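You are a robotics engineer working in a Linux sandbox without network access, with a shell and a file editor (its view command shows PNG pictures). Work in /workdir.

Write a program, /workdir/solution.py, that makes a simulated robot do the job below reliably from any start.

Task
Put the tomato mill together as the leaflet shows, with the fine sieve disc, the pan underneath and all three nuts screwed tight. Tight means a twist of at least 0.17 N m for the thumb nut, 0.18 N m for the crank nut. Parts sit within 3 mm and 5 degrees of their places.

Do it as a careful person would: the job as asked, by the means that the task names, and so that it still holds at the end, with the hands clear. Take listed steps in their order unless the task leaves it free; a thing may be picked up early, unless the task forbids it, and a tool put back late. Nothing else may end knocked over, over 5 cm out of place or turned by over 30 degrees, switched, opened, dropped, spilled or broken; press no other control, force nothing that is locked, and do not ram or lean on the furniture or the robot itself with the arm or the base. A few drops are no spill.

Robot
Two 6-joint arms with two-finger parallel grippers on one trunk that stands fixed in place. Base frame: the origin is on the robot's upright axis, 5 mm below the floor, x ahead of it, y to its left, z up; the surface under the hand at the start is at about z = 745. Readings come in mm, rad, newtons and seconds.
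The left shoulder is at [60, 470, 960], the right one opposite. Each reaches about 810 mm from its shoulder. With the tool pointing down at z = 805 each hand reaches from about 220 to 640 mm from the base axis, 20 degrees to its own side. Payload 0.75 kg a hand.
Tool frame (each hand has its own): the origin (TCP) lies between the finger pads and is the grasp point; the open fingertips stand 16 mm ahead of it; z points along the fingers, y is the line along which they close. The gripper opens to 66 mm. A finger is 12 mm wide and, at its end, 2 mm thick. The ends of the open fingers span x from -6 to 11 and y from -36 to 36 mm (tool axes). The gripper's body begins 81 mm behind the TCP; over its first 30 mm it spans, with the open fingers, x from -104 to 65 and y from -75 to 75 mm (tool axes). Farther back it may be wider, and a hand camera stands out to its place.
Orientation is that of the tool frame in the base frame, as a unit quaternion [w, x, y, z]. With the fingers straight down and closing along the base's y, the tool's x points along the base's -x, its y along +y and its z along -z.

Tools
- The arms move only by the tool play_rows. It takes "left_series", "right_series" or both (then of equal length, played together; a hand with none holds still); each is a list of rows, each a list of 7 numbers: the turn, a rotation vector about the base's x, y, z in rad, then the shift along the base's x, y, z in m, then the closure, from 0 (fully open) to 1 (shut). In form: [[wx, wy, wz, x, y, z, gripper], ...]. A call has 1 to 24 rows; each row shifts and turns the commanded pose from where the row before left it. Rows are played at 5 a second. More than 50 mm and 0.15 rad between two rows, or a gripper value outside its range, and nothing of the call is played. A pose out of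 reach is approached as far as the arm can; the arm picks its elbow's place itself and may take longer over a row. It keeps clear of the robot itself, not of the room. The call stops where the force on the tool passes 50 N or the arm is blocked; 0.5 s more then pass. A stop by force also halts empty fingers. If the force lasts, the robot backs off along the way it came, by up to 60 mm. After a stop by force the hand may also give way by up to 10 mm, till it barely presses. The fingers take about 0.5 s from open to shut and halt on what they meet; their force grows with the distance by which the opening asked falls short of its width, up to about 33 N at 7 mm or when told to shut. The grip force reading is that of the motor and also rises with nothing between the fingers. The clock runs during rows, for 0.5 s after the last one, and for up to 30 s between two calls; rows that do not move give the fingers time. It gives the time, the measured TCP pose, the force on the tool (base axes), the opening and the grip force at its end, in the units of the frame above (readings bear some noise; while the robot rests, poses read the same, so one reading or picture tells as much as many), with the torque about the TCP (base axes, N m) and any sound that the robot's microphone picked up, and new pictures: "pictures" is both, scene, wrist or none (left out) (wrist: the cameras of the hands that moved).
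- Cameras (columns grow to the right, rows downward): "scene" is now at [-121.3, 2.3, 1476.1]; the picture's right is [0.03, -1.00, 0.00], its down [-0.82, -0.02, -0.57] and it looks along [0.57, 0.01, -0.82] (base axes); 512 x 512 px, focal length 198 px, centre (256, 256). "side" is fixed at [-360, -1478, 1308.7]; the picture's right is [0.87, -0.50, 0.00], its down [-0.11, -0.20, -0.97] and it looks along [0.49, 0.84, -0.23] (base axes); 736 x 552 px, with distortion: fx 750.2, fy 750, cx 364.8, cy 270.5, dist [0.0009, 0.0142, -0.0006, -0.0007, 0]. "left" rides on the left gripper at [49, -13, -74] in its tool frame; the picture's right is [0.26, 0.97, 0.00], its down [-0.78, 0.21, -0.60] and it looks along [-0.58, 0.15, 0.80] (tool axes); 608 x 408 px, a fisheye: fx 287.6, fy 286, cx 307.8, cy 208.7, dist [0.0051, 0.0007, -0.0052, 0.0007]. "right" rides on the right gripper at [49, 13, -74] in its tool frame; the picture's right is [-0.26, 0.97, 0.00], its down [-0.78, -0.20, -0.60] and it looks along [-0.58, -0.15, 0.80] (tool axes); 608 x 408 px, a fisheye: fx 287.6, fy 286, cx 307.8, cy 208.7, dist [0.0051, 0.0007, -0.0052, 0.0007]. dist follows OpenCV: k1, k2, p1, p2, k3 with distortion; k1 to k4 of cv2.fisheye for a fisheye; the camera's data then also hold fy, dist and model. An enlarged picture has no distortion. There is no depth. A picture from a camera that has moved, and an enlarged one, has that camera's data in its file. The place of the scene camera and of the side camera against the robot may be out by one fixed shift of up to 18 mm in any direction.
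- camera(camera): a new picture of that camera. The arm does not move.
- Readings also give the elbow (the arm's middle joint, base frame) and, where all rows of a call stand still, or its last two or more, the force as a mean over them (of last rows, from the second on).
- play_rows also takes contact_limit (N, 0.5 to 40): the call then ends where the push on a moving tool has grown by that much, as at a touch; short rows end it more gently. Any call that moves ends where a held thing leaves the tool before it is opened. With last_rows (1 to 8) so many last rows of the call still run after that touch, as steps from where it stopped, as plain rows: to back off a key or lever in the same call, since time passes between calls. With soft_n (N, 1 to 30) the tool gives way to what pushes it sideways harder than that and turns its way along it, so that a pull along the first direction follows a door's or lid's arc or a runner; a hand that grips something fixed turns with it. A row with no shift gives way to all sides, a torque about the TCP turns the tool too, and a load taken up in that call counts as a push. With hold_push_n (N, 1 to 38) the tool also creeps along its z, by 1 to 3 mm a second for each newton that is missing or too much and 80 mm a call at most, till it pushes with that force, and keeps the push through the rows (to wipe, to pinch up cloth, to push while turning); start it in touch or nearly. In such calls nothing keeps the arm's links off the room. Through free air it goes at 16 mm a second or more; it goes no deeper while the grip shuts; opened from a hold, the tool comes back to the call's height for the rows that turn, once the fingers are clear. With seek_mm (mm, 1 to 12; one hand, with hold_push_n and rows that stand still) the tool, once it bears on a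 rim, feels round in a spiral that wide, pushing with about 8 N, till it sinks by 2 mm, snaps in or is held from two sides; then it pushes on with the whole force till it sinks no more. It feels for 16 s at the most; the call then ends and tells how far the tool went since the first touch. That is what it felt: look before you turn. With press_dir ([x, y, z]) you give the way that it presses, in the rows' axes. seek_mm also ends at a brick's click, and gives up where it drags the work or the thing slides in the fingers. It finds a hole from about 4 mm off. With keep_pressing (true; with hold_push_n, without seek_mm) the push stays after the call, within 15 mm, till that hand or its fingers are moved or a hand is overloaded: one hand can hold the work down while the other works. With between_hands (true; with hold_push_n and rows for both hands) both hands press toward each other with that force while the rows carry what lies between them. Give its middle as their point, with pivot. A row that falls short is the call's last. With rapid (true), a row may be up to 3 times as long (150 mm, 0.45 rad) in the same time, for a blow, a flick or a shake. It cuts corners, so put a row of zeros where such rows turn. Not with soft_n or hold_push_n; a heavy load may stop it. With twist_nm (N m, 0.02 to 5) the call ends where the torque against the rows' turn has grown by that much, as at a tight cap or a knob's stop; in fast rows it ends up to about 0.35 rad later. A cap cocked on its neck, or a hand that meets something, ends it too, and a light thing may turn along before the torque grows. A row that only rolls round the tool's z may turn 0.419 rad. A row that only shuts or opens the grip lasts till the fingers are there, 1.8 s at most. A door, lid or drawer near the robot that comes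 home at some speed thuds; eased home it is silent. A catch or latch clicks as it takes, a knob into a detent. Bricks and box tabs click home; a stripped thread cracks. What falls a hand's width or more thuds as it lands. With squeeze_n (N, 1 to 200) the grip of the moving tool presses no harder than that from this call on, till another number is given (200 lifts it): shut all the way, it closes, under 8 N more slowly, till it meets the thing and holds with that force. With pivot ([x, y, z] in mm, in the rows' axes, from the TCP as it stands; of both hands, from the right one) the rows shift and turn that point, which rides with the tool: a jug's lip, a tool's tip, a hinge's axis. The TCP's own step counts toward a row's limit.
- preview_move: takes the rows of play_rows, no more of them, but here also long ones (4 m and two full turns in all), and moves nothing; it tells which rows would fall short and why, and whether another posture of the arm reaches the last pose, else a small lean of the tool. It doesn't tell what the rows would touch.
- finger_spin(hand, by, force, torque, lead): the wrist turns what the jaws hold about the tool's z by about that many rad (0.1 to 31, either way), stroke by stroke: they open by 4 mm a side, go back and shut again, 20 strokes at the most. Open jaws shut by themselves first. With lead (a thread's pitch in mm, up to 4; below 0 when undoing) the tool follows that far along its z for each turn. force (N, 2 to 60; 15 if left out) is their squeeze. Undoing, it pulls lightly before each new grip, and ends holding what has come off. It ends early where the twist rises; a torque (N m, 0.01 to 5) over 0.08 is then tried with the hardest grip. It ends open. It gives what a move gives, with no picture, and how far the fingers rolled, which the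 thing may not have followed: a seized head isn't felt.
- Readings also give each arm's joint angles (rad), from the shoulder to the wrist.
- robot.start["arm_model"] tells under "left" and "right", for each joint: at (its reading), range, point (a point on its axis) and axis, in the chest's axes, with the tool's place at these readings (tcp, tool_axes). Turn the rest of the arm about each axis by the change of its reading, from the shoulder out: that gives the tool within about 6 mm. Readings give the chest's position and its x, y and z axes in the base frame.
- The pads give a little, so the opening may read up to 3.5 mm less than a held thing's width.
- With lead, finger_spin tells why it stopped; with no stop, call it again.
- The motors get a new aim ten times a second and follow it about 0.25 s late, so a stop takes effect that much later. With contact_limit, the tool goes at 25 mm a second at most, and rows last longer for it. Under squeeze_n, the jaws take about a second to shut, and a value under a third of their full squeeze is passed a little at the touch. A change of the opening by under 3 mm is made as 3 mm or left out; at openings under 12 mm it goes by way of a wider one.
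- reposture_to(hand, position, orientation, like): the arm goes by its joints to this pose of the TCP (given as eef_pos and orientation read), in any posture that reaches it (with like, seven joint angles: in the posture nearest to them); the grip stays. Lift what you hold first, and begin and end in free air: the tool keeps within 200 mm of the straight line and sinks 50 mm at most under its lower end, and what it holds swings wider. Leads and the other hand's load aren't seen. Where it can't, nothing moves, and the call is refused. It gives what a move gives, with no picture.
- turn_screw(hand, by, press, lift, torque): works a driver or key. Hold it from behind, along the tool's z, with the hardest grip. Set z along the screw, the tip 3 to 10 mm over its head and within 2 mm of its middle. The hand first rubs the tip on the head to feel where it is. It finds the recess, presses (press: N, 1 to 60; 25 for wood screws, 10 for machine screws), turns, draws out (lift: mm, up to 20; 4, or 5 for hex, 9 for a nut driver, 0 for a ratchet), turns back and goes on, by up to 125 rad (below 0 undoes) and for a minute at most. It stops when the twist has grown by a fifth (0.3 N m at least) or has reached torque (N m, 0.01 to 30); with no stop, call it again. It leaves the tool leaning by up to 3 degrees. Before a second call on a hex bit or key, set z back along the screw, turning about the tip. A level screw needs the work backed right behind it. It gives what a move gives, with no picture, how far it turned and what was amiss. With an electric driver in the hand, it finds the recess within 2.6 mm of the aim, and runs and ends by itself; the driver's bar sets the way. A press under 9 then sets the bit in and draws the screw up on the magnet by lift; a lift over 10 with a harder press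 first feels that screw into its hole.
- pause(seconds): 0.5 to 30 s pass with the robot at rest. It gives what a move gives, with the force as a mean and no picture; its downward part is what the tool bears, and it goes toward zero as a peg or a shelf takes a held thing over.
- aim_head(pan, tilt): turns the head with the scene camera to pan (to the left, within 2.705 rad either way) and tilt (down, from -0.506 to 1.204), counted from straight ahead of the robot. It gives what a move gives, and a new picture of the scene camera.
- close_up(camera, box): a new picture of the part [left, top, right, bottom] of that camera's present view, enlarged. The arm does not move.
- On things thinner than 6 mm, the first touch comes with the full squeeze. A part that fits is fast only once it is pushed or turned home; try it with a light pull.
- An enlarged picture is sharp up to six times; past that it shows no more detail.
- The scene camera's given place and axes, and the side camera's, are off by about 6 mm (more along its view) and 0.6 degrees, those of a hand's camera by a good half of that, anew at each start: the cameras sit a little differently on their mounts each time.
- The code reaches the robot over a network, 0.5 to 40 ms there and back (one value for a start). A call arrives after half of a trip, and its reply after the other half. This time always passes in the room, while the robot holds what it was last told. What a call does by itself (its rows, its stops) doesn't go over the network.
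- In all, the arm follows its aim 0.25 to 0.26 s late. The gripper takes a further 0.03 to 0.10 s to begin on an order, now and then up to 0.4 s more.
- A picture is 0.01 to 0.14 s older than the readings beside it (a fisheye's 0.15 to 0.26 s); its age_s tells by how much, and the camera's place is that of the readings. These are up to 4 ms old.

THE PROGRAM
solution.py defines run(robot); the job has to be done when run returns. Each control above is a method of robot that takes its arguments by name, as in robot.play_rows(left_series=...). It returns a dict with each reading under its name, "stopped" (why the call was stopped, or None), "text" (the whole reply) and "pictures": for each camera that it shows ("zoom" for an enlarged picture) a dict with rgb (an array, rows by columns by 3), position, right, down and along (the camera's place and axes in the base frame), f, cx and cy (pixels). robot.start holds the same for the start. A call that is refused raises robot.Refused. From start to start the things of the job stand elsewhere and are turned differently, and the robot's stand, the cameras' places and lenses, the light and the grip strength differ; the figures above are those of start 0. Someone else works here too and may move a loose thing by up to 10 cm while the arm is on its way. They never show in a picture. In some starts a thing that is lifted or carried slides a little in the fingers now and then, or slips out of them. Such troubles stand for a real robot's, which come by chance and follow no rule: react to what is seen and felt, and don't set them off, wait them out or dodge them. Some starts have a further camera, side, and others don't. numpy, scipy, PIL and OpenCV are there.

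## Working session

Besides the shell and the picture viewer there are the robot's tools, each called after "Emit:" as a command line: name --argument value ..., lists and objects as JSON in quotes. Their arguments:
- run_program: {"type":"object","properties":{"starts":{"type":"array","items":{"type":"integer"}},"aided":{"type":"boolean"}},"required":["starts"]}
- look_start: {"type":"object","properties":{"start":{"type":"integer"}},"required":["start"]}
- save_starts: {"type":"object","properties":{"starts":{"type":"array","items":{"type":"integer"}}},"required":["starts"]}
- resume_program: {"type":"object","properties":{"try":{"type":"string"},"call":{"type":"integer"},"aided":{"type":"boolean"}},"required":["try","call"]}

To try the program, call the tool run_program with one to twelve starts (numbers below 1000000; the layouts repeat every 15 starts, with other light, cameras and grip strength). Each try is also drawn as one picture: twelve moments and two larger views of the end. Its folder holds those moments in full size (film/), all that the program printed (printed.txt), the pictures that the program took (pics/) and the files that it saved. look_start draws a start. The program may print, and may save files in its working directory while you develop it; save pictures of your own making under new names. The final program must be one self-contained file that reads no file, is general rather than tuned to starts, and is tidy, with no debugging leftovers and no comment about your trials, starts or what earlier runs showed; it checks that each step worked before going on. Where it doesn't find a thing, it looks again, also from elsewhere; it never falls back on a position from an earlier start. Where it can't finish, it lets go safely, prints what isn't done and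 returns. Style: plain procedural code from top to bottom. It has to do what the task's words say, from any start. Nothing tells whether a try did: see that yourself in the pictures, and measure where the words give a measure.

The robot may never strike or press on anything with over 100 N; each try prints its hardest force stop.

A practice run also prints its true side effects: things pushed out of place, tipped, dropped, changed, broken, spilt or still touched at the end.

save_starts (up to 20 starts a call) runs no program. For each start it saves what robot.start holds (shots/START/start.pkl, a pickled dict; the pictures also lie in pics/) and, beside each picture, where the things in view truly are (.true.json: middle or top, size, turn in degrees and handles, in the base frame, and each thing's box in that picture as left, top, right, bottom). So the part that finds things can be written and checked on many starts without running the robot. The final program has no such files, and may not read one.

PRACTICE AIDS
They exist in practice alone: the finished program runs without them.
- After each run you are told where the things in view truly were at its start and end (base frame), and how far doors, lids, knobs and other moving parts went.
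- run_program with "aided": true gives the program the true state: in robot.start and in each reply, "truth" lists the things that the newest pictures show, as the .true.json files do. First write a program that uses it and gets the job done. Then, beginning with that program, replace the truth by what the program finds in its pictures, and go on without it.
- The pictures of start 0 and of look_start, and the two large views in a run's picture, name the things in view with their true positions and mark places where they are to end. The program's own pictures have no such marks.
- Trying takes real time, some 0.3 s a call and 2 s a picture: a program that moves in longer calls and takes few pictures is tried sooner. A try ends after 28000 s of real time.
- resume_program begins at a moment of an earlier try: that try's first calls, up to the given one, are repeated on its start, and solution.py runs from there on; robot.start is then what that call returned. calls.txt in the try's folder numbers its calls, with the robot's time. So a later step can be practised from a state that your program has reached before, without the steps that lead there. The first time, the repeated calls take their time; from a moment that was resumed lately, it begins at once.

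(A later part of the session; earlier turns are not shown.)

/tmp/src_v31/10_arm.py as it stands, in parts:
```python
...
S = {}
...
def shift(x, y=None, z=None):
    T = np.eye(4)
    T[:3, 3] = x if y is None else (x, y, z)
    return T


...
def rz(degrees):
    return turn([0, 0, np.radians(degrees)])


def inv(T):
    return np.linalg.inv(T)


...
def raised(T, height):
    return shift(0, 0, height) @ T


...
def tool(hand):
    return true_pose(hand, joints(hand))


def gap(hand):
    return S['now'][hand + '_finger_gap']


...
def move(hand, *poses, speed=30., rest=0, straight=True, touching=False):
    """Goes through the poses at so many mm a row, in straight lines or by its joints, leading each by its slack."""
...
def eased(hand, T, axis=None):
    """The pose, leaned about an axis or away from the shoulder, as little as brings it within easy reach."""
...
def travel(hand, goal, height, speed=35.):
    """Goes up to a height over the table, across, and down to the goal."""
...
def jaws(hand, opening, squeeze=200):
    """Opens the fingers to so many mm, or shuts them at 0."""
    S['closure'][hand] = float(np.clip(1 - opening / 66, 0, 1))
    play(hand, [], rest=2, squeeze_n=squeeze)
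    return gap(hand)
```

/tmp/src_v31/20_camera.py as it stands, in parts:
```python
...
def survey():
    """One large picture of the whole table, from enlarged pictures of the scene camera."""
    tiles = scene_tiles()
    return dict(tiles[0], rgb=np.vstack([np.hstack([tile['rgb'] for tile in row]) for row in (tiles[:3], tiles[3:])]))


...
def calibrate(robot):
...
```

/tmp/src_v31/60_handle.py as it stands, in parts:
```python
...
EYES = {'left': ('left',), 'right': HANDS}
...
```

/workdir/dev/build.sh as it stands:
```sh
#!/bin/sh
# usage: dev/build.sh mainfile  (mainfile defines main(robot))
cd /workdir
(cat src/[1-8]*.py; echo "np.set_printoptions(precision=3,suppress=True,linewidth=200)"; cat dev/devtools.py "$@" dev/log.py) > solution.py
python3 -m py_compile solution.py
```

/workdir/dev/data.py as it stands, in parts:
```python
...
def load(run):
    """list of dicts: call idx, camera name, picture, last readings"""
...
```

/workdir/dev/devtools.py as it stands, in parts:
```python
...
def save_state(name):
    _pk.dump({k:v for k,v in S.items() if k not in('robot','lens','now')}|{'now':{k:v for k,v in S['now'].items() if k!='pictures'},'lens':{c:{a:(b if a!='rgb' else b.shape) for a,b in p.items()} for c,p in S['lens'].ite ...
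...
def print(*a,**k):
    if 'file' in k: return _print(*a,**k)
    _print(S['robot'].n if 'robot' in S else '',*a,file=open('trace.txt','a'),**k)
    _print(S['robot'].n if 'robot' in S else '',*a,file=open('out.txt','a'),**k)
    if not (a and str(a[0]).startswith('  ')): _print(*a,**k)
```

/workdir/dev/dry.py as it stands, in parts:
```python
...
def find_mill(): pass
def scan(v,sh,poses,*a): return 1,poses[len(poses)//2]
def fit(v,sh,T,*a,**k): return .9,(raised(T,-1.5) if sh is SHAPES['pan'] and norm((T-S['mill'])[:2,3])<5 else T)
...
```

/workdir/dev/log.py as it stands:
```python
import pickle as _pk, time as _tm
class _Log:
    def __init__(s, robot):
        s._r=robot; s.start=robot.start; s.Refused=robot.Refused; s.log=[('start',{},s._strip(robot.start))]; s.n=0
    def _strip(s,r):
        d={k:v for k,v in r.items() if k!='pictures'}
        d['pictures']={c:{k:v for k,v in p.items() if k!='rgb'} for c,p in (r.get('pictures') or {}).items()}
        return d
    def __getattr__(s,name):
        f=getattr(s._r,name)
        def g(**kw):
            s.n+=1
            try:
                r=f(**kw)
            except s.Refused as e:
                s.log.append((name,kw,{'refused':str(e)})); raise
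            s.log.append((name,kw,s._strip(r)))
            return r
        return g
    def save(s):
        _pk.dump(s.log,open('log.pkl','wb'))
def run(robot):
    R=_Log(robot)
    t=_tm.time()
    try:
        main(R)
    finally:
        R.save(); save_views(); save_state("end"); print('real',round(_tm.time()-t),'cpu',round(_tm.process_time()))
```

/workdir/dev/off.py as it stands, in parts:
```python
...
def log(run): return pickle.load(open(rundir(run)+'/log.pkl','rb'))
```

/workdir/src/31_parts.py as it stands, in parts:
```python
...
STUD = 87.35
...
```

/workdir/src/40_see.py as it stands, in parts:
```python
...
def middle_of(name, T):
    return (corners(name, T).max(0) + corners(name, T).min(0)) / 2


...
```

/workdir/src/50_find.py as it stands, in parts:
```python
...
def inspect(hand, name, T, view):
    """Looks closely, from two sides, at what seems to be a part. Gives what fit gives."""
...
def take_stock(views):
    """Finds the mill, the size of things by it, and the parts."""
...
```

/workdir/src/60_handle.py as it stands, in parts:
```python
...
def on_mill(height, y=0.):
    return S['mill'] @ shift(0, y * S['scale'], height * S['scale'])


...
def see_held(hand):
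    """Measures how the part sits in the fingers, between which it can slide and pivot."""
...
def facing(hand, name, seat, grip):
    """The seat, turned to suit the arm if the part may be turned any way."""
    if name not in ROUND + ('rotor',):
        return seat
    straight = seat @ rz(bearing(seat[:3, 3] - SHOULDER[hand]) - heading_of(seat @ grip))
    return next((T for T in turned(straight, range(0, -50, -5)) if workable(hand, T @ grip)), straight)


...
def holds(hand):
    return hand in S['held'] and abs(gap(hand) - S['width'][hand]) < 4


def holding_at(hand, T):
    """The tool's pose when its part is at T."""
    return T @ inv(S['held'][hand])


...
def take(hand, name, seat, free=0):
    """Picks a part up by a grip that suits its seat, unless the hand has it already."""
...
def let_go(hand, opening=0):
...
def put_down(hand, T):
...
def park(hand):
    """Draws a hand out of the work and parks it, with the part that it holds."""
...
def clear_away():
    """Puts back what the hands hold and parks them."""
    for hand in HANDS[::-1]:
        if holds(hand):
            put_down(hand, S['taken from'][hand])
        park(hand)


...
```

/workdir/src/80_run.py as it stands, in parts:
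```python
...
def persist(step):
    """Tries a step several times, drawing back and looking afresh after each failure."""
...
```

```bash
cd /workdir && sed -i "s/^def scan(v,sh,poses,\*a): return 1,poses\[len(poses)\/\/2\]/def scan(v,sh,poses,*a): return 1,poses[0 if len(poses)==180 else len(poses)\/\/2]/" dev/dry.py && sed -i "/S.pop('tried',None)/d" dev/devtools.py && timeout 550 python3 dev/dry.py 0 7 9 2>&1 | tail; python3 - <<'P'
import pickle
L=pickle.load(open('/workdir/runs/031_start0/log.pkl','rb'))
for n,k,r in L[::-1]:
    if r.get('truth'):
        for t in r['truth']: print(t)
        break
P
```

```text
0 dic 0 1.47 | ror 20 1.05 | spg 5 1.00 | bar 0 1.35 | tht 0 1.34 | tht 0 1.61 | crk 5 1.01 | crt 0 1.81
7 dic 0 1.98 | ror 50 0.88 | spg 40 0.90 | bar 40 0.87 | tht 10 1.01 | tht 0 1.00 | crk 40 0.97 | crt 0 1.21
9 dic 0 1.62 | ror 25 1.01 | spg 15 1.02 | bar 0 1.22 | tht 0 1.28 | tht 0 1.52 | crk 10 0.90 | crt 0 1.71
{'name': 'mill frame', 'centre': [288.0, -48.0, 828.0], 'size': [201.0, 152.0, 165.0], 'yaw': 178.0, 'tilt': 0, 'foot_top_z': [745.0, 910.0]}
{'name': 'catch pan', 'centre': [289.0, -12.0, 776.0], 'size': [104.0, 179.0, 44.0], 'yaw': 178.0, 'tilt': 0, 'foot_top_z': [754.0, 798.0]}
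{'name': 'fine sieve disc', 'centre': [288.0, -48.0, 829.0], 'size': [102.0, 102.0, 18.0], 'yaw': -131.0, 'tilt': 0, 'foot_top_z': [820.0, 838.0]}
{'name': 'paddle rotor', 'centre': [288.0, -47.0, 875.0], 'size': [93.0, 92.0, 100.0], 'yaw': -58.0, 'tilt': 0, 'foot_top_z': [825.0, 925.0]}
{'name': 'coil spring', 'centre': [288.0, -47.0, 874.0], 'size': [18.0, 18.0, 33.0], 'yaw': -48.0, 'tilt': 0, 'foot_top_z': [857.0, 890.0]}
{'name': 'cross bar', 'centre': [288.0, -47.0, 895.0], 'size': [201.0, 25.0, 8.0], 'yaw': 179.0, 'tilt': 0, 'foot_top_z': [891.0, 899.0]}
{'name': 'crank', 'centre': [580.0, -289.0, 774.0], 'size': [21.0, 79.0, 38.0], 'yaw': -99.0, 'tilt': 0, 'foot_top_z': [755.0, 793.0]}
{'name': 'thumb nut', 'centre': [200.0, -45.0, 906.0], 'size': [24.0, 24.0, 13.0], 'yaw': 172.0, 'tilt': 0, 'foot_top_z': [899.0, 912.0]}
{'name': 'thumb nut', 'centre': [362.0, -178.0, 752.0], 'size': [24.0, 24.0, 13.0], 'yaw': -172.0, 'tilt': 180, 'foot_top_z': [745.0, 758.0]}
{'name': 'crank nut', 'centre': [440.0, -291.0, 763.0], 'size': [25.0, 25.0, 16.0], 'yaw': -99.0, 'tilt': 0, 'foot_top_z': [755.0, 771.0]}
{'name': 'checked towel', 'centre': [517.0, -588.0, 767.0], 'corners': [[447.0, -531.0, 748.0], [375.0, -690.0, 746.0], [622.0, -621.0, 746.0], [612.0, -529.0, 762.0]], 'top_z': 819.0, 'own_corners': [[489.0, -580.0, 746.0], [610.0, -531.0, 746.0], [622.0, -621.0, 746.0], [375.0, -690.0, 746.0]], 'lies_open': 0.23}
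{'name': 'pan board', 'centre': [541.0, 292.0, 750.0], 'size': [290.0, 263.0, 11.0], 'yaw': -89.0, 'tilt': 0, 'foot_top_z': [745.0, 756.0]}
```

```bash
cd /workdir && N=crank,rotor,spring timeout 500 python3 dev/stock.py 31_0 31_1 31_2 31_3 31_4 31_6 31_7 31_11 31_12 31_13 28_5 28_8 28_10 28_14 26_9 2>&1 | sort -k2,2 -s
```

```text
31_0 crank 2.2s | 0.69 [0.07 0.25 0.21] | false 0.56 [0.14 0.24 0.09][653 155]
31_1 crank 2.1s | 0.74 [0.25 0.36 0.23] | false 0.51 [0.26 0.28 0.1 ][683 229]
31_2 crank 2.1s | 0.81 [0.19 0.18 0.18] | false 0.59 [0.19 0.21 0.1 ][661 221]
31_3 crank 2.1s | 0.79 [0.07 0.2  0.18] | false 0.50 [0.01 0.24 0.11][660 184]
31_4 crank 2.1s | 0.71 [0.18 0.27 0.21] | false 0.53 [0.11 0.29 0.14][696 213]
31_6 crank 2.1s | 0.75 [0.26 0.38 0.23] | false 0.57 [0.17 0.26 0.11][673 212]
31_7 crank 2.1s | 0.78 [0.12 0.28 0.19] | false 0.49 [0.01 0.15 0.04][793 305]
31_11 crank 2.0s | 0.79 [0.09 0.32 0.19] | false 0.52 [0.07 0.41 0.11][557 126]
31_12 crank 2.0s | 0.74 [0.11 0.2  0.19] | false 0.51 [0.12 0.26 0.11][717 203]
31_13 crank 2.2s | 0.71 [0.22 0.32 0.21] | false 0.50 [0.18 0.26 0.08][499 254]
28_5 crank 2.1s | 0.78 [0.16 0.25 0.17] | false 0.51 [0.1  0.26 0.1 ][481  74]
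28_8 crank 2.2s | 0.76 [0.17 0.24 0.18] | false 0.50 [0.16 0.39 0.06][ 643 -151]
28_10 crank 2.2s | 0.73 [0.24 0.25 0.21] | false 0.54 [0.22 0.27 0.09][500 141]
28_14 crank 2.1s | 0.73 [0.15 0.2  0.2 ] | false 0.50 [0.05 0.09 0.12][574 435]
26_9 crank 2.1s | 0.84 [0.1  0.26 0.18] | false 0.50 [0.08 0.27 0.09][528 195]
31_0 rotor 1.0s | 0.75 [0.03 0.1  0.15] | false 0.37 [0.05 0.09 0.05][729  76]
31_1 rotor 1.0s | 0.65 [0.15 0.12 0.15] | false 0.36 [0.31 0.2  0.07][735 217]
31_2 rotor 1.0s | 0.60 [0.13 0.03 0.16] | false 0.30 [0.21 0.21 0.08][541 201]
31_3 rotor 1.0s | 0.70 [-0.    0.09  0.15] | false 0.35 [-0.01  0.07  0.03][752 159]
31_4 rotor 1.1s | 0.63 [0.11 0.13 0.16] | false 0.43 [0. 0. 0.][ 320 -636]
31_6 rotor 1.0s | 0.68 [0.19 0.06 0.15] | false 0.29 [0.2  0.09 0.04][768 177]
31_7 rotor 1.0s | 0.72 [0.01 0.12 0.15] | false 0.38 [0.01 0.15 0.03][735 296]
31_11 rotor 1.0s | 0.72 [0.05 0.13 0.19] | false 0.34 [0.05 0.2  0.22][496 192]
31_12 rotor 1.0s | 0.68 [0.01 0.1  0.16] | false 0.33 [0.16 0.29 0.11][ 556 -234]
31_13 rotor 1.0s | 0.69 [0.1  0.1  0.15] | false 0.32 [0.24 0.34 0.19][ 557 -198]
28_5 rotor 1.1s | 0.74 [0.1  0.09 0.16] | false 0.34 [0.14 0.01 0.  ][ 326 -631]
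28_8 rotor 1.1s | 0.70 [0.06 0.11 0.15] | false 0.34 [0.03 0.13 0.02][770  62]
28_10 rotor 1.0s | 0.71 [0.16 0.03 0.18] | false 0.33 [0.21 0.19 0.11][554 135]
28_14 rotor 1.0s | 0.73 [0.06 0.03 0.16] | false 0.36 [0.09 0.07 0.04][749 137]
26_9 rotor 1.0s | 0.68 [0.07 0.06 0.18] | false 0.34 [0.06 0.08 0.02][750 175]
31_0 spring 0.3s | 0.63 [0.04 0.06 0.36] | false 0.43 [0.07 0.05 0.31][731 444]
31_1 spring 0.3s | 0.58 [0.13 0.1  0.35] | false 0.38 [0.18 0.1  0.31][516 -87]
31_2 spring 0.3s | 0.61 [0.1  0.04 0.3 ] | false 0.52 [ 0.09 -0.02  0.29][602 278]
31_3 spring 0.4s | 0.68 [-0.01  0.09  0.34] | false 0.54 [-0.05  0.01  0.24][608 240]
31_4 spring 0.3s | 0.56 [0.1  0.15 0.31] | false 0.46 [0.19 0.13 0.34][ 444 -566]
31_6 spring 0.3s | 0.56 [0.16 0.11 0.29] | false 0.38 [0.24 0.13 0.25][ 475 -268]
31_7 spring 0.3s | 0.59 [0.03 0.09 0.35] | false 0.46 [ 0.47 -0.01  0.29][ 587 -492]
31_11 spring 0.3s | 0.66 [0.06 0.15 0.32] | false 0.40 [0.05 0.22 0.22][ 551 -299]
31_12 spring 0.3s | 0.62 [0.   0.08 0.36] | false 0.46 [0.08 0.04 0.3 ][ 473 -579]
31_13 spring 0.3s | 0.54 [0.1  0.07 0.35] | false 0.48 [0.09 0.06 0.62][658 317]
28_5 spring 0.4s | 0.68 [0.12 0.14 0.39] | false 0.48 [0.05 0.04 0.25][627 114]
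28_8 spring 0.3s | 0.61 [0.05 0.1  0.33] | false 0.39 [0.53 0.22 0.21][ 435 -639]
28_10 spring 0.3s | 0.66 [0.15 0.03 0.37] | false 0.44 [0.15 0.06 0.27][ 617 -308]
28_14 spring 0.3s | 0.66 [0.05 0.06 0.37] | false 0.46 [ 0.01 -0.04  0.25][481 266]
26_9 spring 0.3s | 0.65 [0.08 0.1  0.3 ] | false 0.50 [0.42 0.15 0.29][ 491 -582]
```

```bash
cd /workdir && cat > dev/drop.py <<'E'
TN={'pan':'catch pan','disc':'fine sieve disc','rotor':'paddle rotor','spring':'coil spring','bar':'cross bar','crank':'crank','thumb nut':'thumb nut','crank nut':'crank nut'}
CASES=[]
def true_of(name,near):
    ts=[t for t in S['robot'].camera(camera='scene').get('truth',[]) if t['name']==TN[name]]
    return min(ts,key=lambda t:-(t['centre'] not in near)) if ts else None
_lookouts=lookouts
def lookouts(hand):
    for v in itertools.islice(_lookouts(hand),2):
        if CASES: CASES[-1]['looks'].append(v['id'])
        yield v
def main(robot):
    S.update(scale=1.02, missed=0, stops=0, done=0, loose={}, tried={}, fitted={}, held={}, holding={}, width={},attempt=0)
    S.update({'taken from': {}, 'let go': []})
    take_stock(calibrate(robot))
    persist(fetch_mill)
    save_state('1')
    rng=np.random.default_rng(int(robot.start['left_eef_pos'][0]*10+robot.start['pictures']['scene']['f']*1000))
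    seats={'rotor':(on_mill(79),26),'spring':(on_mill(113),78),'bar':(on_mill(145.7),42),'thumb nut':(on_mill(164.4,STUD),0),'crank':(shift(on_mill(158)[:3,3])@rz(45),31),'crank nut':(on_mill(180),0),'disc':(on_mill(75.3),14)}
    for name in ('disc','rotor','spring','bar','thumb nut','thumb nut','crank','crank nut'):
        hand='left' if name=='disc' else 'right'
        seat,free=seats[name]
        def get():
            for a in range(4):
                try:
                    take(hand,name,seat,free)
                    if holds(hand): return True
                except Trouble as e:
                    print('trouble',e)
                    if 'not to be seen' in str(e) or 'cannot be taken' in str(e): return False
                    park(hand)
        try:
            park(hand)
            before=[t['centre'] for t in S['robot'].camera(camera='scene').get('truth',[]) if t['name']==TN[name]]
            if not get(): print('NOT TAKEN',name);continue
            h=rng.choice([0,30,70,130])
            if h: move(hand,eased(hand,raised(tool(hand),h)),speed=35)
            jaws(hand,gap(hand)+6);jaws(hand,66);S['held'].pop(hand,None)
            park(hand)
            t=true_of(name,before)
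            print('DROPPED',name,h+50,t and (t['centre'],t['yaw'],t['tilt'],t['foot_top_z']),'from',S['taken from'][hand][:2,3].round())
            CASES.append({'name':name,'true':t,'looks':[],'first':len(_VIEWS),'tried':list(S['tried'][name]),'hand':hand})
            save_state('drop%d'%len(CASES))
            other,S['loose'][name]=S['loose'][name],[]
            ok=get()
            S['loose'][name]=other
            if ok:
                EYES[hand]=(hand,)
                try: see_held(hand);print('RECOVERED',name)
                except Trouble as e: print('BAD GRIP',name,e)
            else:
                print('LOST',name)
                park(hand)
                t=true_of(name,before)
                if t:
                    CASES[-1].update(true2=t,close=len(_VIEWS))
                    inspect(hand,name,shift(t['centre'])@shift(-middle_of(name,np.eye(4))),survey())
            CASES[-1]['ok']=ok
            if ok:
                if name=='bar': put_down(hand,shift(520,20,S['table']))
                else:
                    travel(hand,eased(hand,holding_at(hand,facing(hand,name,shift(on_mill(150 if name!='disc' else 85)[:3,3])@rz(45),inv(S['held'][hand])))),290)
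                    let_go(hand)
            park(hand)
        except Trouble as e:
            print('TROUBLE',name,e)
            try: clear_away()
            except Trouble: pass
        _pk.dump(CASES,open('cases.pkl','wb'))
E
dev/build.sh dev/drop.py
```

```text
(no output)
```

```bash
cd /workdir && sed -i "s/on_mill(150 if name!='disc' else 85)/on_mill(*{'disc':(95,0),'rotor':(100,0)}.get(name,(195,35)))/" dev/drop.py && dev/build.sh dev/drop.py
```

```text
(no output)
```

Emit:
run_program --starts '[0,3,5,6,9,12]' --aided true

```text
start 0: the program ran to its end; ended at 1371 s after 770 calls; force stops 0; side effects: none; picture: runs/032_start0/film.png
truly, at the start (base frame, mm): mill frame middle [499.0, 21.0, 828.0], turned -89.0 degrees; catch pan middle [554.0, 367.0, 778.0], turned -89.0 degrees; fine sieve disc middle [475.0, 216.0, 765.0], turned -89.0 degrees; paddle rotor middle [616.0, -200.0, 809.0], turned -99.0 degrees; coil spring middle [619.0, -335.0, 771.0], turned -99.0 degrees; cross bar middle [510.0, -236.0, 768.0], turned -99.0 degrees; crank middle [578.0, -290.0, 774.0], turned -99.0 degrees; thumb nut middle [460.0, -156.0, 761.0], turned -99.0 degrees; thumb nut middle [449.0, -222.0, 761.0], turned -99.0 degrees; crank nut middle [438.0, -292.0, 763.0], turned -99.0 degrees; crank board middle [542.0, -241.0, 758.0], turned -99.0 degrees
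truly, at the end (base frame, mm): mill frame middle [286.0, -42.0, 828.0], turned 178.0 degrees; catch pan middle [554.0, 367.0, 778.0], turned -89.0 degrees; fine sieve disc middle [286.0, -42.0, 829.0], turned -131.0 degrees; paddle rotor middle [294.0, -40.0, 876.0], turned -77.0 degrees; coil spring middle [260.0, -36.0, 831.0], turned 51.0 degrees; cross bar middle [510.0, -238.0, 768.0], turned -99.0 degrees; crank middle [280.0, -52.0, 842.0], turned -152.0 degrees; thumb nut middle [320.0, -19.0, 837.0], turned -2.0 degrees; thumb nut middle [321.0, -61.0, 833.0], turned -47.0 degrees; crank nut middle [331.0, -39.0, 844.0], turned -85.0 degrees; checked towel middle [517.0, -588.0, 767.0], its own corners [[489.0, -580.0, 746.0], [610.0, -531.0, 746.0], [622.0, -621.0, 746.0], [375.0, -690.0, 746.0]], 23% lying open; pan board middle [541.0, 292.0, 750.0], turned -89.0 degrees
DROPPED disc 120 ([473.0, 217.0, 765.0], -94.0, 0, [756.0, 774.0]) from [477. 216.]
trouble the left arm stopped: stopped in row 6 (left hand): the held thing left the tool; the commanded pose is now the measured one
RECOVERED disc
DROPPED rotor 80 ([615.0, -175.0, 809.0], -104.0, 34, [736.0, 882.0]) from [ 616. -201.]
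RECOVERED rotor
DROPPED spring 50 ([619.0, -335.0, 771.0], -99.0, 0, [755.0, 788.0]) from [ 619. -336.]
RECOVERED spring
DROPPED bar 80 ([509.0, -237.0, 768.0], -99.0, 0, [764.0, 772.0]) from [ 510. -237.]
RECOVERED bar
TROUBLE bar the right arm stopped: out of reach
DROPPED thumb nut 50 ([460.0, -155.0, 761.0], -93.0, 0, [755.0, 768.0]) from [ 460. -156.]
RECOVERED thumb nut
trouble the thumb nut is not where it was expected
trouble the thumb nut is not where it was expected
DROPPED thumb nut 80 ([445.0, -238.0, 761.0], -102.0, 0, [755.0, 768.0]) from [ 445. -236.]
RECOVERED thumb nut
DROPPED crank 80 ([582.0, -291.0, 774.0], -96.0, 0, [755.0, 793.0]) from [ 606. -295.]
RECOVERED crank
DROPPED crank nut 180 ([431.0, -243.0, 763.0], -67.0, 0, [755.0, 771.0]) from [ 438. -292.]
RECOVERED crank nut
real 2166 cpu 270

start 3: the program ran to its end; ended at 1119 s after 683 calls; force stops 0; side effects: none; picture: runs/032_start3/film.png
truly, at the start (base frame, mm): mill frame middle [519.0, 35.0, 818.0], turned -90.0 degrees; catch pan middle [561.0, 381.0, 766.0], turned -90.0 degrees; fine sieve disc middle [475.0, 242.0, 753.0], turned -90.0 degrees; paddle rotor middle [567.0, -179.0, 799.0], turned -89.0 degrees; coil spring middle [593.0, -313.0, 761.0], turned -89.0 degrees; cross bar middle [467.0, -233.0, 758.0], turned -89.0 degrees; crank middle [544.0, -275.0, 763.0], turned -89.0 degrees; thumb nut middle [404.0, -162.0, 751.0], turned -89.0 degrees; thumb nut middle [405.0, -229.0, 751.0], turned -89.0 degrees; crank nut middle [406.0, -301.0, 752.0], turned -89.0 degrees; crank board middle [501.0, -233.0, 748.0], turned -89.0 degrees; coarse sieve disc middle [618.0, 241.0, 755.0], turned -90.0 degrees; pan board middle [546.0, 311.0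, 739.0], turned -90.0 degrees
truly, at the end (base frame, mm): mill frame middle [285.0, -38.0, 818.0], turned 177.0 degrees; catch pan middle [561.0, 381.0, 766.0], turned -90.0 degrees; fine sieve disc middle [285.0, -38.0, 819.0], turned -118.0 degrees; paddle rotor middle [292.0, -36.0, 867.0], turned -65.0 degrees; coil spring middle [265.0, -54.0, 822.0], turned 139.0 degrees; cross bar middle [471.0, -33.0, 744.0], turned -90.0 degrees; crank middle [306.0, -58.0, 840.0], turned -36.0 degrees; thumb nut middle [324.0, -51.0, 823.0], turned -87.0 degrees; thumb nut middle [320.0, -16.0, 826.0], turned 2.0 degrees; crank nut middle [307.0, -66.0, 830.0], turned 46.0 degrees; checked towel middle [509.0, -568.0, 757.0], its own corners [[481.0, -560.0, 736.0], [603.0, -512.0, 736.0], [613.0, -602.0, 736.0], [366.0, -668.0, 736.0]], 23% lying open; pan board middle [546.0, 311.0, 739.0], turned -90.0 degrees
DROPPED disc 180 ([474.0, 244.0, 753.0], -90.0, 0, [744.0, 762.0]) from [474. 244.]
RECOVERED disc
DROPPED rotor 80 ([567.0, -179.0, 799.0], -89.0, 0, [749.0, 849.0]) from [ 568. -177.]
RECOVERED rotor
DROPPED spring 120 ([594.0, -313.0, 761.0], -94.0, 0, [744.0, 778.0]) from [ 593. -311.]
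RECOVERED spring
DROPPED bar 120 ([467.0, -234.0, 758.0], -89.0, 0, [754.0, 762.0]) from [ 468. -232.]
RECOVERED bar
DROPPED thumb nut 120 ([406.0, -157.0, 751.0], -106.0, 0, [744.0, 758.0]) from [ 405. -160.]
trouble the thumb nut is not where it was expected
RECOVERED thumb nut
DROPPED thumb nut 180 ([409.0, -221.0, 751.0], -96.0, 0, [744.0, 758.0]) from [ 405. -228.]
RECOVERED thumb nut
DROPPED crank 80 ([547.0, -275.0, 763.0], -89.0, 0, [744.0, 783.0]) from [ 574. -273.]
RECOVERED crank
DROPPED crank nut 120 ([404.0, -299.0, 752.0], -89.0, 0, [744.0, 761.0]) from [ 406. -299.]
RECOVERED crank nut
real 1773 cpu 127

start 5: the program ran to its end; ended at 1043 s after 556 calls; force stops 8, the hardest at 50 N; side effects: mill disc was dropped, not set down; mill bar was dropped, not set down; mill rotor was dropped, not set down; picture: runs/032_start5/film.png
truly, at the start (base frame, mm): mill frame middle [523.0, -68.0, 823.0], turned -98.0 degrees; catch pan middle [605.0, 281.0, 770.0], turned -99.0 degrees; fine sieve disc middle [496.0, 143.0, 756.0], turned -99.0 degrees; paddle rotor middle [564.0, -278.0, 804.0], turned -101.0 degrees; coil spring middle [563.0, -419.0, 765.0], turned -101.0 degrees; cross bar middle [452.0, -312.0, 761.0], turned -101.0 degrees; crank middle [521.0, -370.0, 767.0], turned -101.0 degrees; thumb nut middle [403.0, -227.0, 754.0], turned -101.0 degrees; thumb nut middle [390.0, -295.0, 754.0], turned -101.0 degrees; crank nut middle [376.0, -368.0, 756.0], turned -101.0 degrees; crank board middle [486.0, -318.0, 751.0], turned -101.0 degrees; checked towel middle [416.0, -657.0, 759.0], its own corners [[389.0, -645.0, 738.0], [517.0, -616.0, 738.0], [513.0, -706.0, 738.0], [259.0, -735.0, 738.0]], 23%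 lying open
truly, at the end (base frame, mm): mill frame middle [361.0, -31.0, 827.0], turned 161.0 degrees; catch pan middle [605.0, 281.0, 770.0], turned -99.0 degrees; fine sieve disc middle [360.0, -31.0, 829.0], turned -154.0 degrees; paddle rotor middle [358.0, -31.0, 877.0], turned -81.0 degrees; coil spring middle [320.0, -39.0, 830.0], turned 12.0 degrees; cross bar middle [467.0, -40.0, 741.0], turned -91.0 degrees; crank middle [523.0, -370.0, 767.0], turned -101.0 degrees; thumb nut middle [406.0, -226.0, 754.0], turned -101.0 degrees; thumb nut middle [393.0, -293.0, 754.0], turned -101.0 degrees; crank nut middle [365.0, 14.0, 850.0], turned 37.0 degrees; checked towel middle [416.0, -657.0, 759.0], its own corners [[389.0, -645.0, 738.0], [517.0, -616.0, 738.0], [513.0, -706.0, 738.0], [259.0, -735.0, 738.0]], 23% lying open; crank board middle [489.0, -318.0, 751.0], turned -101.0 degrees
DROPPED disc 180 ([505.0, 143.0, 756.0], -101.0, 0, [747.0, 766.0]) from [496. 139.]
RECOVERED disc
DROPPED rotor 180 ([599.0, -251.0, 796.0], -91.0, 18, [729.0, 864.0]) from [ 567. -281.]
RECOVERED rotor
DROPPED spring 180 ([588.0, -399.0, 756.0], 121.0, 90, [744.0, 768.0]) from [ 564. -423.]
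trouble the spring had to be laid out anew
RECOVERED spring
DROPPED bar 180 ([448.0, -316.0, 761.0], -101.0, 0, [757.0, 765.0]) from [ 452. -320.]
RECOVERED bar
TROUBLE bar the right arm stopped: stopped in row 5 (right hand): the force on the tool passed its limit at 50 N (the readings are from after the stop); the commanded pose is now the measured one
TROUBLE thumb nut the right arm stopped: stopped in row 7 (right hand): the force on the tool passed its limit at 50 N (the readings are from after the stop); the commanded pose is now the measured one
TROUBLE thumb nut the right arm stopped: stopped in row 17 (right hand): the force on the tool passed its limit at 50 N (the readings are from after the stop); the commanded pose is now the measured one
TROUBLE crank the right arm stopped: stopped in row 4 (right hand): the force on the tool passed its limit at 50 N (the readings are from after the stop); the commanded pose is now the measured one
DROPPED crank nut 80 ([377.0, -373.0, 756.0], -101.0, 0, [747.0, 764.0]) from [ 380. -376.]
RECOVERED crank nut
real 1780 cpu 118

start 6: the program ran to its end; ended at 1980 s after 1011 calls; force stops 0; side effects: none; picture: runs/032_start6/film.png
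truly, at the start (base frame, mm): mill frame middle [572.0, 63.0, 821.0], turned -85.0 degrees; catch pan middle [559.0, 423.0, 770.0], turned -86.0 degrees; fine sieve disc middle [488.0, 265.0, 757.0], turned -86.0 degrees; paddle rotor middle [624.0, -128.0, 802.0], turned -79.0 degrees; coil spring middle [674.0, -254.0, 764.0], turned -79.0 degrees; cross bar middle [536.0, -199.0, 761.0], turned -79.0 degrees; crank middle [619.0, -226.0, 767.0], turned -79.0 degrees; thumb nut middle [461.0, -142.0, 754.0], turned -79.0 degrees; thumb nut middle [474.0, -207.0, 754.0], turned -79.0 degrees; crank nut middle [489.0, -277.0, 756.0], turned -79.0 degrees; pan board middle [550.0, 346.0, 743.0], turned -86.0 degrees; coarse sieve disc middle [625.0, 274.0, 759.0], turned -86.0 degrees
truly, at the end (base frame, mm): mill frame middle [281.0, -43.0, 821.0], turned -176.0 degrees; catch pan middle [559.0, 423.0, 770.0], turned -86.0 degrees; fine sieve disc middle [281.0, -43.0, 822.0], turned -136.0 degrees; paddle rotor middle [633.0, -53.0, 789.0], turned -97.0 degrees; coil spring middle [315.0, -41.0, 833.0], turned -28.0 degrees; cross bar middle [476.0, -28.0, 748.0], turned 90.0 degrees; crank middle [287.0, -81.0, 850.0], turned -83.0 degrees; thumb nut middle [315.0, -39.0, 856.0], turned -64.0 degrees; thumb nut middle [316.0, -39.0, 869.0], turned -47.0 degrees; crank nut middle [316.0, -40.0, 884.0], turned -39.0 degrees; checked towel middle [579.0, -534.0, 760.0], its own corners [[550.0, -528.0, 739.0], [668.0, -471.0, 739.0], [685.0, -560.0, 739.0], [443.0, -644.0, 739.0]], 23% lying open; pan board middle [550.0, 346.0, 743.0], turned -86.0 degrees
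Trying again, as the right arm stopped: stopped in row 7 (right hand): the arm was blocked; the commanded pose is now the measured one.
DROPPED disc 50 ([488.0, 265.0, 757.0], -86.0, 0, [748.0, 766.0]) from [488. 264.]
RECOVERED disc
DROPPED rotor 50 ([633.0, -53.0, 789.0], -98.0, 34, [711.0, 867.0]) from [ 623. -128.]
trouble the right arm stopped: stopped in row 14 (right hand): the arm was blocked (hand on something outside); the commanded pose is now the measured one
trouble the rotor is not to be seen
LOST rotor
DROPPED spring 180 ([702.0, -248.0, 756.0], -75.0, 90, [744.0, 768.0]) from [ 673. -254.]
trouble the spring had to be laid out anew
RECOVERED spring
DROPPED bar 80 ([536.0, -200.0, 761.0], -77.0, 0, [757.0, 765.0]) from [ 535. -199.]
RECOVERED bar
DROPPED thumb nut 80 ([460.0, -142.0, 754.0], -78.0, 0, [748.0, 761.0]) from [ 459. -142.]
RECOVERED thumb nut
DROPPED thumb nut 180 ([473.0, -207.0, 754.0], -78.0, 0, [748.0, 761.0]) from [ 474. -208.]
RECOVERED thumb nut
DROPPED crank 50 ([618.0, -224.0, 767.0], -78.0, 0, [748.0, 786.0]) from [ 646. -218.]
RECOVERED crank
DROPPED crank nut 50 ([487.0, -274.0, 756.0], -84.0, 0, [748.0, 764.0]) from [ 488. -276.]
RECOVERED crank nut
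real 2894 cpu 791

start 9: the program ran to its end; ended at 1228 s after 740 calls; force stops 0; side effects: none; picture: runs/032_start9/film.png
truly, at the start (base frame, mm): mill frame middle [526.0, 62.0, 822.0], turned -93.0 degrees; catch pan middle [550.0, 414.0, 770.0], turned -88.0 degrees; fine sieve disc middle [468.0, 259.0, 757.0], turned -88.0 degrees; paddle rotor middle [609.0, -138.0, 803.0], turned -88.0 degrees; coil spring middle [636.0, -272.0, 765.0], turned -88.0 degrees; cross bar middle [509.0, -193.0, 761.0], turned -88.0 degrees; crank middle [587.0, -234.0, 767.0], turned -88.0 degrees; thumb nut middle [445.0, -123.0, 755.0], turned -88.0 degrees; thumb nut middle [447.0, -190.0, 755.0], turned -88.0 degrees; crank nut middle [449.0, -262.0, 756.0], turned -88.0 degrees; crank board middle [543.0, -192.0, 752.0], turned -88.0 degrees; pan board middle [537.0, 337.0, 743.0], turned -88.0 degrees; coarse sieve disc middle [614.0, 264.0, 759.0], turned -88.0 degrees
truly, at the end (base frame, mm): mill frame middle [290.0, -27.0, 822.0], turned -179.0 degrees; catch pan middle [549.0, 416.0, 770.0], turned -95.0 degrees; fine sieve disc middle [290.0, -28.0, 823.0], turned -128.0 degrees; paddle rotor middle [298.0, -27.0, 871.0], turned -79.0 degrees; cross bar middle [509.0, -194.0, 761.0], turned -88.0 degrees; crank middle [283.0, -46.0, 854.0], turned -71.0 degrees; thumb nut middle [331.0, -30.0, 828.0], turned -54.0 degrees; thumb nut middle [334.0, -29.0, 841.0], turned -53.0 degrees; crank nut middle [343.0, -30.0, 859.0], turned -98.0 degrees; checked towel middle [535.0, -542.0, 760.0], its own corners [[506.0, -536.0, 739.0], [627.0, -483.0, 739.0], [640.0, -573.0, 739.0], [396.0, -648.0, 739.0]], 23% lying open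; pan board middle [537.0, 337.0, 743.0], turned -88.0 degrees
trouble the disc is not where it was expected
DROPPED disc 180 ([457.0, 353.0, 757.0], -86.0, 0, [748.0, 766.0]) from [456. 354.]
RECOVERED disc
DROPPED rotor 80 ([612.0, -106.0, 794.0], -103.0, 22, [722.0, 866.0]) from [ 611. -137.]
RECOVERED rotor
DROPPED spring 80 ([659.0, -274.0, 756.0], -89.0, 90, [744.0, 768.0]) from [ 639. -271.]
trouble the spring had to be laid out anew
RECOVERED spring
DROPPED bar 50 ([506.0, -194.0, 761.0], -88.0, 0, [757.0, 765.0]) from [ 511. -193.]
RECOVERED bar
TROUBLE bar the right arm stopped: out of reach
DROPPED thumb nut 120 ([445.0, -122.0, 755.0], -89.0, 0, [748.0, 761.0]) from [ 446. -124.]
RECOVERED thumb nut
DROPPED thumb nut 80 ([449.0, -191.0, 755.0], -89.0, 0, [748.0, 761.0]) from [ 449. -191.]
RECOVERED thumb nut
DROPPED crank 80 ([607.0, -239.0, 767.0], -82.0, 0, [748.0, 786.0]) from [ 619. -233.]
RECOVERED crank
DROPPED crank nut 180 ([447.0, -267.0, 756.0], -88.0, 0, [748.0, 764.0]) from [ 451. -263.]
RECOVERED crank nut
real 1963 cpu 144

start 12: the program ran to its end; ended at 1366 s after 755 calls; force stops 0; side effects: none; picture: runs/032_start12/film.png
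truly, at the start (base frame, mm): mill frame middle [637.0, 63.0, 833.0], turned -92.0 degrees; catch pan middle [625.0, 417.0, 780.0], turned -94.0 degrees; fine sieve disc middle [526.0, 277.0, 767.0], turned -94.0 degrees; paddle rotor middle [614.0, -142.0, 814.0], turned -92.0 degrees; coil spring middle [634.0, -280.0, 775.0], turned -92.0 degrees; cross bar middle [509.0, -192.0, 771.0], turned -92.0 degrees; crank middle [586.0, -239.0, 777.0], turned -92.0 degrees; thumb nut middle [448.0, -116.0, 764.0], turned -92.0 degrees; thumb nut middle [446.0, -185.0, 764.0], turned -92.0 degrees; crank nut middle [443.0, -258.0, 766.0], turned -92.0 degrees; crank board middle [544.0, -193.0, 762.0], turned -92.0 degrees
truly, at the end (base frame, mm): mill frame middle [290.0, -28.0, 833.0], turned -175.0 degrees; catch pan middle [625.0, 417.0, 780.0], turned -94.0 degrees; fine sieve disc middle [290.0, -29.0, 835.0], turned -145.0 degrees; paddle rotor middle [290.0, -29.0, 882.0], turned -85.0 degrees; coil spring middle [275.0, -52.0, 839.0], turned 78.0 degrees; cross bar middle [513.0, -196.0, 771.0], turned -98.0 degrees; crank middle [291.0, -29.0, 855.0], turned 98.0 degrees; thumb nut middle [332.0, -33.0, 845.0], turned -25.0 degrees; thumb nut middle [302.0, -67.0, 845.0], turned 141.0 degrees; crank nut middle [320.0, -58.0, 848.0], turned 37.0 degrees; checked towel middle [507.0, -529.0, 770.0], its own corners [[479.0, -520.0, 749.0], [605.0, -481.0, 749.0], [608.0, -571.0, 749.0], [357.0, -619.0, 749.0]], 23% lying open
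DROPPED disc 120 ([526.0, 278.0, 767.0], -94.0, 0, [758.0, 776.0]) from [525. 279.]
RECOVERED disc
DROPPED rotor 50 ([628.0, -130.0, 816.0], -87.0, 25, [741.0, 892.0]) from [ 617. -139.]
RECOVERED rotor
DROPPED spring 120 ([722.0, -274.0, 757.0], -101.0, 90, [744.0, 769.0]) from [ 635. -279.]
RECOVERED spring
DROPPED bar 80 ([504.0, -194.0, 771.0], -92.0, 0, [767.0, 775.0]) from [ 509. -192.]
RECOVERED bar
TROUBLE bar the right arm stopped: out of reach
DROPPED thumb nut 50 ([447.0, -117.0, 764.0], -92.0, 0, [758.0, 771.0]) from [ 446. -185.]
RECOVERED thumb nut
DROPPED thumb nut 180 ([487.0, -104.0, 764.0], -53.0, 180, [758.0, 771.0]) from [ 448. -115.]
RECOVERED thumb nut
trouble the crank is not where it was expected
DROPPED crank 50 ([630.0, -238.0, 777.0], -87.0, 0, [758.0, 797.0]) from [ 656. -240.]
RECOVERED crank
DROPPED crank nut 120 ([444.0, -262.0, 766.0], -95.0, 0, [758.0, 774.0]) from [ 445. -259.]
RECOVERED crank nut
real 2164 cpu 263
```

```bash
cd /workdir; echo == 5; grep -n "" runs/032_start5/out.txt | sed -n '/RECOVERED bar/,/TROUBLE crank/p' | cut -c1-200; echo == 6; sed -n '1,/LOST rotor/p' runs/032_start6/out.txt | cut -c1-190
```

```text
== 5
88:422 RECOVERED bar
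89:430   caught 14.5 [53.6 58.1] 0
90:436 TROUBLE bar the right arm stopped: stopped in row 5 (right hand): the force on the tool passed its limit at 50 N (the readings are from after the stop); the commanded pose is now the measured o
91:444 TROUBLE thumb nut the right arm stopped: stopped in row 7 (right hand): the force on the tool passed its limit at 50 N (the readings are from after the stop); the commanded pose is now the meas
92:452 TROUBLE thumb nut the right arm stopped: stopped in row 17 (right hand): the force on the tool passed its limit at 50 N (the readings are from after the stop); the commanded pose is now the mea
93:463 TROUBLE crank the right arm stopped: stopped in row 4 (right hand): the force on the tool passed its limit at 50 N (the readings are from after the stop); the commanded pose is now the measured
== 6
51   calib 144 [-0.139  0.111] 738.0073191457685
57   search frame [(0.52, [571, 63], 0), (0.24, [605, 65], 0), (0.23, [473, 575], 0)]
57   mill 0.75 [572.2 62.8 738.1 yaw 4.9 tilt 0.0 -0.0] 1.0014839862288976
57   search pan [(0.79, [599, 425], 0), (0.37, [521, 191], 0), (0.36, [662, -189], 0)]
57   search disc [(0.78, [488, 264], 0), (0.68, [626, 273], 0), (0.36, [487, -272], 0)]
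57   search bar [(0.89, [535, -198], 0), (0.44, [520, -126], 0), (0.42, [437, -196], 0)]
57   search rotor [(0.68, [621, -128], 0), (0.25, [586, -231], 0), (0.2, [540, -69], 0)]
57   search spring [(0.55, [674, -254], 0), (0.39, [476, -268], 0), (0.34, [622, -212], 0)]
57   search thumb nut [(0.9, [460, -141], 0), (0.89, [474, -206], 0), (0.44, [612, -239], 0)]
57   search crank [(0.75, [646, -220], 0), (0.51, [650, -60], 0), (0.48, [595, -71], 0)]
57   search crank nut [(0.87, [487, -276], 0), (0.48, [639, -219], 0), (0.39, [549, -289], 0)]
63   see frame [32] 0.80 0.80 [572.0 63.1 738.2 yaw 5.0 tilt 0.1 -0.1]
83   search frame [(0.82, [338, 73], 0), (0.21, [348, 241], 0), (0.2, [286, 205], 0)]
83   see frame [33] 0.32 [331.3 72.1 738.1 yaw 13.5 tilt -0.0 -0.0]
83   see frame [33] 0.84 [338.0 73.7 738.2 yaw 18.3 tilt -0.0 -0.0]
83   see frame [33] 0.24 [347.2 239.6 738.1 yaw 18.3 tilt -0.0 0.0]
84   see frame [39] 0.85 0.84 [338.0 73.7 738.2 yaw 18.4 tilt -0.0 -0.1]
89   see frame [40] 0.79 0.79 [337.7 73.2 738.5 yaw 18.3 tilt 0.0 -0.1]
106   search frame [(0.83, [313, 71], 0), (0.26, [329, 75], 0), (0.22, [287, 210], 0)]
106   see frame [41] 0.85 [313.1 71.4 738.2 yaw 20.2 tilt -0.0 -0.0]
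106   see frame [41] 0.85 [313.1 71.4 738.2 yaw 20.2 tilt -0.0 -0.0]
106   see frame [41] 0.61 [313.2 71.1 738.1 yaw 17.5 tilt -0.0 -0.0]
107   see frame [47] 0.84 0.84 [313.1 71.4 738.2 yaw 20.2 tilt -0.0 -0.1]
113   see frame [48] 0.72 0.70 [312.6 71.3 738.5 yaw 20.0 tilt 0.0 -0.1]
121   see frame [49] 0.37 [293.1 -25.7 738.1 yaw 15.1 tilt -0.0 -0.0]
123 Trying again, as the right arm stopped: stopped in row 7 (right hand): the arm was blocked; the commanded pose is now the measured one.
134   search frame [(0.62, [255, -3], 0), (0.18, [507, -238], 0), (0.17, [319, -8], 0)]
134   see frame [50] 0.22 [318.3 -6.1 738.1 yaw 9.0 tilt -0.0 -0.0]
134   see frame [50] 0.78 [255.7 -3.5 738.1 yaw -46.6 tilt -0.0 0.0]
135   see frame [56] 0.81 0.81 [255.7 -3.5 738.1 yaw -46.6 tilt -0.0 0.0]
141   see frame [57] 0.74 0.74 [255.4 -3.3 738.4 yaw -46.5 tilt -0.0 0.0]
159   search frame [(0.68, [281, -42], 0), (0.19, [286, 91], 0), (0.18, [284, -181], 0)]
159   see frame [58] 0.83 [281.6 -43.0 738.2 yaw -86.0 tilt -0.0 -0.0]
159   see frame [58] 0.83 [281.6 -43.0 738.2 yaw -86.0 tilt -0.0 -0.0]
160   see frame [64] 0.82 0.82 [281.5 -42.9 738.2 yaw -86.0 tilt 0.0 -0.0]
166   see disc [65] 0.82 0.82 0.82 [488.1 263.9 748.0 yaw -0.1 tilt -0.0 0.0]
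168   see disc [65, 66] 0.89 0.89 0.88 0.87 [488.1 264.1 748.9 yaw 0.6 tilt -0.0 0.1]
168   see disc [66] 0.87 [488.1 264.1 748.9 yaw 0.7 tilt -0.0 0.1]
175   at grip disc 0 [-0.46  0.7   1.53  0.03  0.93  0.06] [-0.   0.2  0.1]
186 DROPPED disc 50 ([488.0, 265.0, 757.0], -86.0, 0, [748.0, 766.0]) from [488. 264.]
192   search disc [(0.78, [489, 265], 0), (0.66, [626, 273], 0), (0.33, [463, 251], 0)]
201   inspect disc [73, 74] 0.86 0.0 [488.3 264.7 748.8 yaw -14.7 tilt -0.2 -0.0] 0
205   see disc [75] 0.82 0.82 0.82 [488.3 264.7 748.9 yaw -14.8 tilt -0.2 -0.0]
207   see disc [75, 76] 0.86 0.86 0.85 0.85 [488.2 264.6 748.6 yaw -14.8 tilt -0.2 0.0]
207   see disc [76] 0.92 [488.0 264.6 748.5 yaw -14.7 tilt -0.2 0.0]
209   at grip disc 0 [-0.46  0.69  1.55  0.04  0.9  -0.2 ] [-0.9 -0.2 -0.6]
213   see disc [77] 0.86 0.86 [487.1 266.0 797.0 yaw -15.0 tilt 0.3 0.0]
213   held disc [0.5 1.2 -0.0 yaw -0.0 tilt 0.1 0.2] 15.3
213 RECOVERED disc
231   see rotor [78] 0.81 0.81 0.81 [622.9 -128.4 751.6 yaw 11.7 tilt -0.0 0.1]
233   see rotor [78, 79] 0.82 0.83 0.82 0.83 [623.2 -128.4 751.1 yaw 11.5 tilt 0.1 0.1]
233   see rotor [79] 0.86 [623.2 -128.5 751.1 yaw 11.2 tilt 0.2 0.2]
237   at grip rotor 30 [ 0.55  0.9   1.01 -0.01  0.7  -0.04] [ 0.1  0.4 -0.6]
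249 DROPPED rotor 50 ([633.0, -53.0, 789.0], -98.0, 34, [711.0, 867.0]) from [ 623. -128.]
255   search rotor [(0.32, [587, -231], 0), (0.31, [563, -224], 0), (0.26, [545, -147], 0)]
255   search rotor [(0.37, [511, -98], 22), (0.36, [556, -210], 27), (0.35, [545, -166], 20)]
265   inspect rotor [86, 87] 0.23 0.0 [504.3 -94.2 745.1 yaw 8.3 tilt -0.5 7.6] 8
275   inspect rotor [88, 89] 0.17 0.0 [567.1 -218.2 747.5 yaw -171.2 tilt -18.5 26.8] 35
285   inspect rotor [90, 91] 0.19 0.0 [565.0 -189.2 732.6 yaw 173.3 tilt -20.9 31.7] 41
285   search rotor [(0.32, [587, -231], 0), (0.31, [563, -224], 0), (0.29, [507, 191], 0)]
285   search rotor [(0.37, [562, -251], 17), (0.36, [556, -210], 27), (0.35, [571, -294], 27)]
295   inspect rotor [92, 93] 0.2 0.0 [556.1 -248.3 767.8 yaw -173.9 tilt 11.6 10.4] 16
305   inspect rotor [94, 95] 0.16 0.0 [580.8 -289.3 751.9 yaw -172.1 tilt -18.4 31.8] 40
310   search rotor [(0.64, [615, -55], 0), (0.59, [487, -90], 0), (0.58, [495, -112], 0)]
319   inspect rotor [97, 98] 0.18 0.0 [620.3 -62.8 753.6 yaw 23.6 tilt 3.9 21.7] 23
329   inspect rotor [99, 100] 0.17 0.0 [475.8 -96.9 772.6 yaw -76.9 tilt 5.4 11.9] 13
339   inspect rotor [101, 102] 0.13 0.0 [483.3 -102.4 731.9 yaw 2.6 tilt 20.4 11.4] 24
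339   search rotor [(0.51, [544, -151], 115), (0.48, [645, -66], 122), (0.44, [560, -136], 122)]
349   inspect rotor [103, 104] 0.16 0.0 [548.8 -162.9 790.2 yaw 88.4 tilt -21.6 49.7] 109
359   inspect rotor [105, 106] 0.2 0.0 [643.3 -80.2 801.3 yaw 48.2 tilt -43.1 2.3] 131
369   inspect rotor [107, 108] 0.17 0.0 [555.3 -138.6 805.3 yaw 170.5 tilt -29.2 22.7] 140
369   search rotor [(0.68, [296, -58], 0), (0.53, [480, -600], 0), (0.44, [657, -468], 0)]
379   inspect rotor [109, 110] 0.33 0.0 [303.5 -40.1 737.2 yaw -89.7 tilt -13.2 -1.4] 13
390   inspect rotor [111, 112] 0.27 0.4 [482.9 -597.2 753.6 yaw 139.1 tilt -0.1 8.5] 8
390   search rotor [(0.36, [273, -148], 130), (0.3, [625, -85], 123), (0.12, [693, -49], 115)]
398 trouble the right arm stopped: stopped in row 14 (right hand): the arm was blocked (hand on something outside); the commanded pose is now the measured one
409   search rotor [(0.32, [587, -231], 0), (0.31, [563, -224], 0), (0.25, [555, -189], 0)]
409   search rotor [(0.38, [515, -97], 24), (0.37, [557, -209], 29), (0.33, [546, -169], 22)]
419   inspect rotor [120, 121] 0.22 0.0 [504.8 -94.2 742.6 yaw 8.5 tilt -1.0 7.4] 7
429   inspect rotor [122, 123] 0.2 0.0 [566.1 -220.5 753.6 yaw -174.6 tilt -18.1 25.4] 33
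429   search rotor [(0.31, [563, -224], 0), (0.28, [507, 191], 0), (0.26, [557, 191], 0)]
429   search rotor [(0.37, [557, -209], 29), (0.36, [563, -251], 18), (0.36, [569, -286], 24)]
439   inspect rotor [124, 125] 0.15 0.0 [576.1 -257.7 740.5 yaw 164.6 tilt 15.2 6.1] 17
449   inspect rotor [126, 127] 0.19 0.0 [549.6 -277.9 785.1 yaw 174.1 tilt -9.1 17.3] 20
454   search rotor [(0.62, [495, -110], 0), (0.55, [491, -87], 0), (0.42, [619, -62], 0)]
463   inspect rotor [129, 130] 0.15 0.0 [473.0 -105.4 720.7 yaw 8.2 tilt 35.3 15.1] 42
471   inspect rotor [131, 132] 0.16 0.06 [486.3 -86.5 739.4 yaw -76.1 tilt 6.2 9.2] 11
471   search rotor [(0.48, [623, -74], 119), (0.45, [478, -115], 114), (0.32, [478, -213], 13)]
481   inspect rotor [133, 134] 0.17 0.0 [623.0 -67.7 793.0 yaw -102.1 tilt -48.4 -9.1] 121
491   inspect rotor [135, 136] 0.2 0.0 [463.0 -109.8 770.1 yaw 144.9 tilt 51.3 18.7] 108
491   search rotor [(0.69, [296, -57], 0), (0.62, [620, -10], 0), (0.56, [708, -492], 0)]
501   inspect rotor [137, 138] 0.45 0.0 [302.3 -40.2 733.1 yaw -87.5 tilt -11.8 -1.0] 12
512   inspect rotor [139, 140] 0.15 0.14 [604.5 -29.6 752.3 yaw -20.7 tilt -5.1 17.1] 18
523   inspect rotor [141, 142] 0.16 0.25 [687.7 -466.4 775.5 yaw -66.1 tilt -12.6 -27.1] 31
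523   search rotor [(0.33, [495, -181], 16), (0.31, [733, -389], 33), (0.29, [773, -393], 29)]
523 trouble the rotor is not to be seen
523 LOST rotor
```

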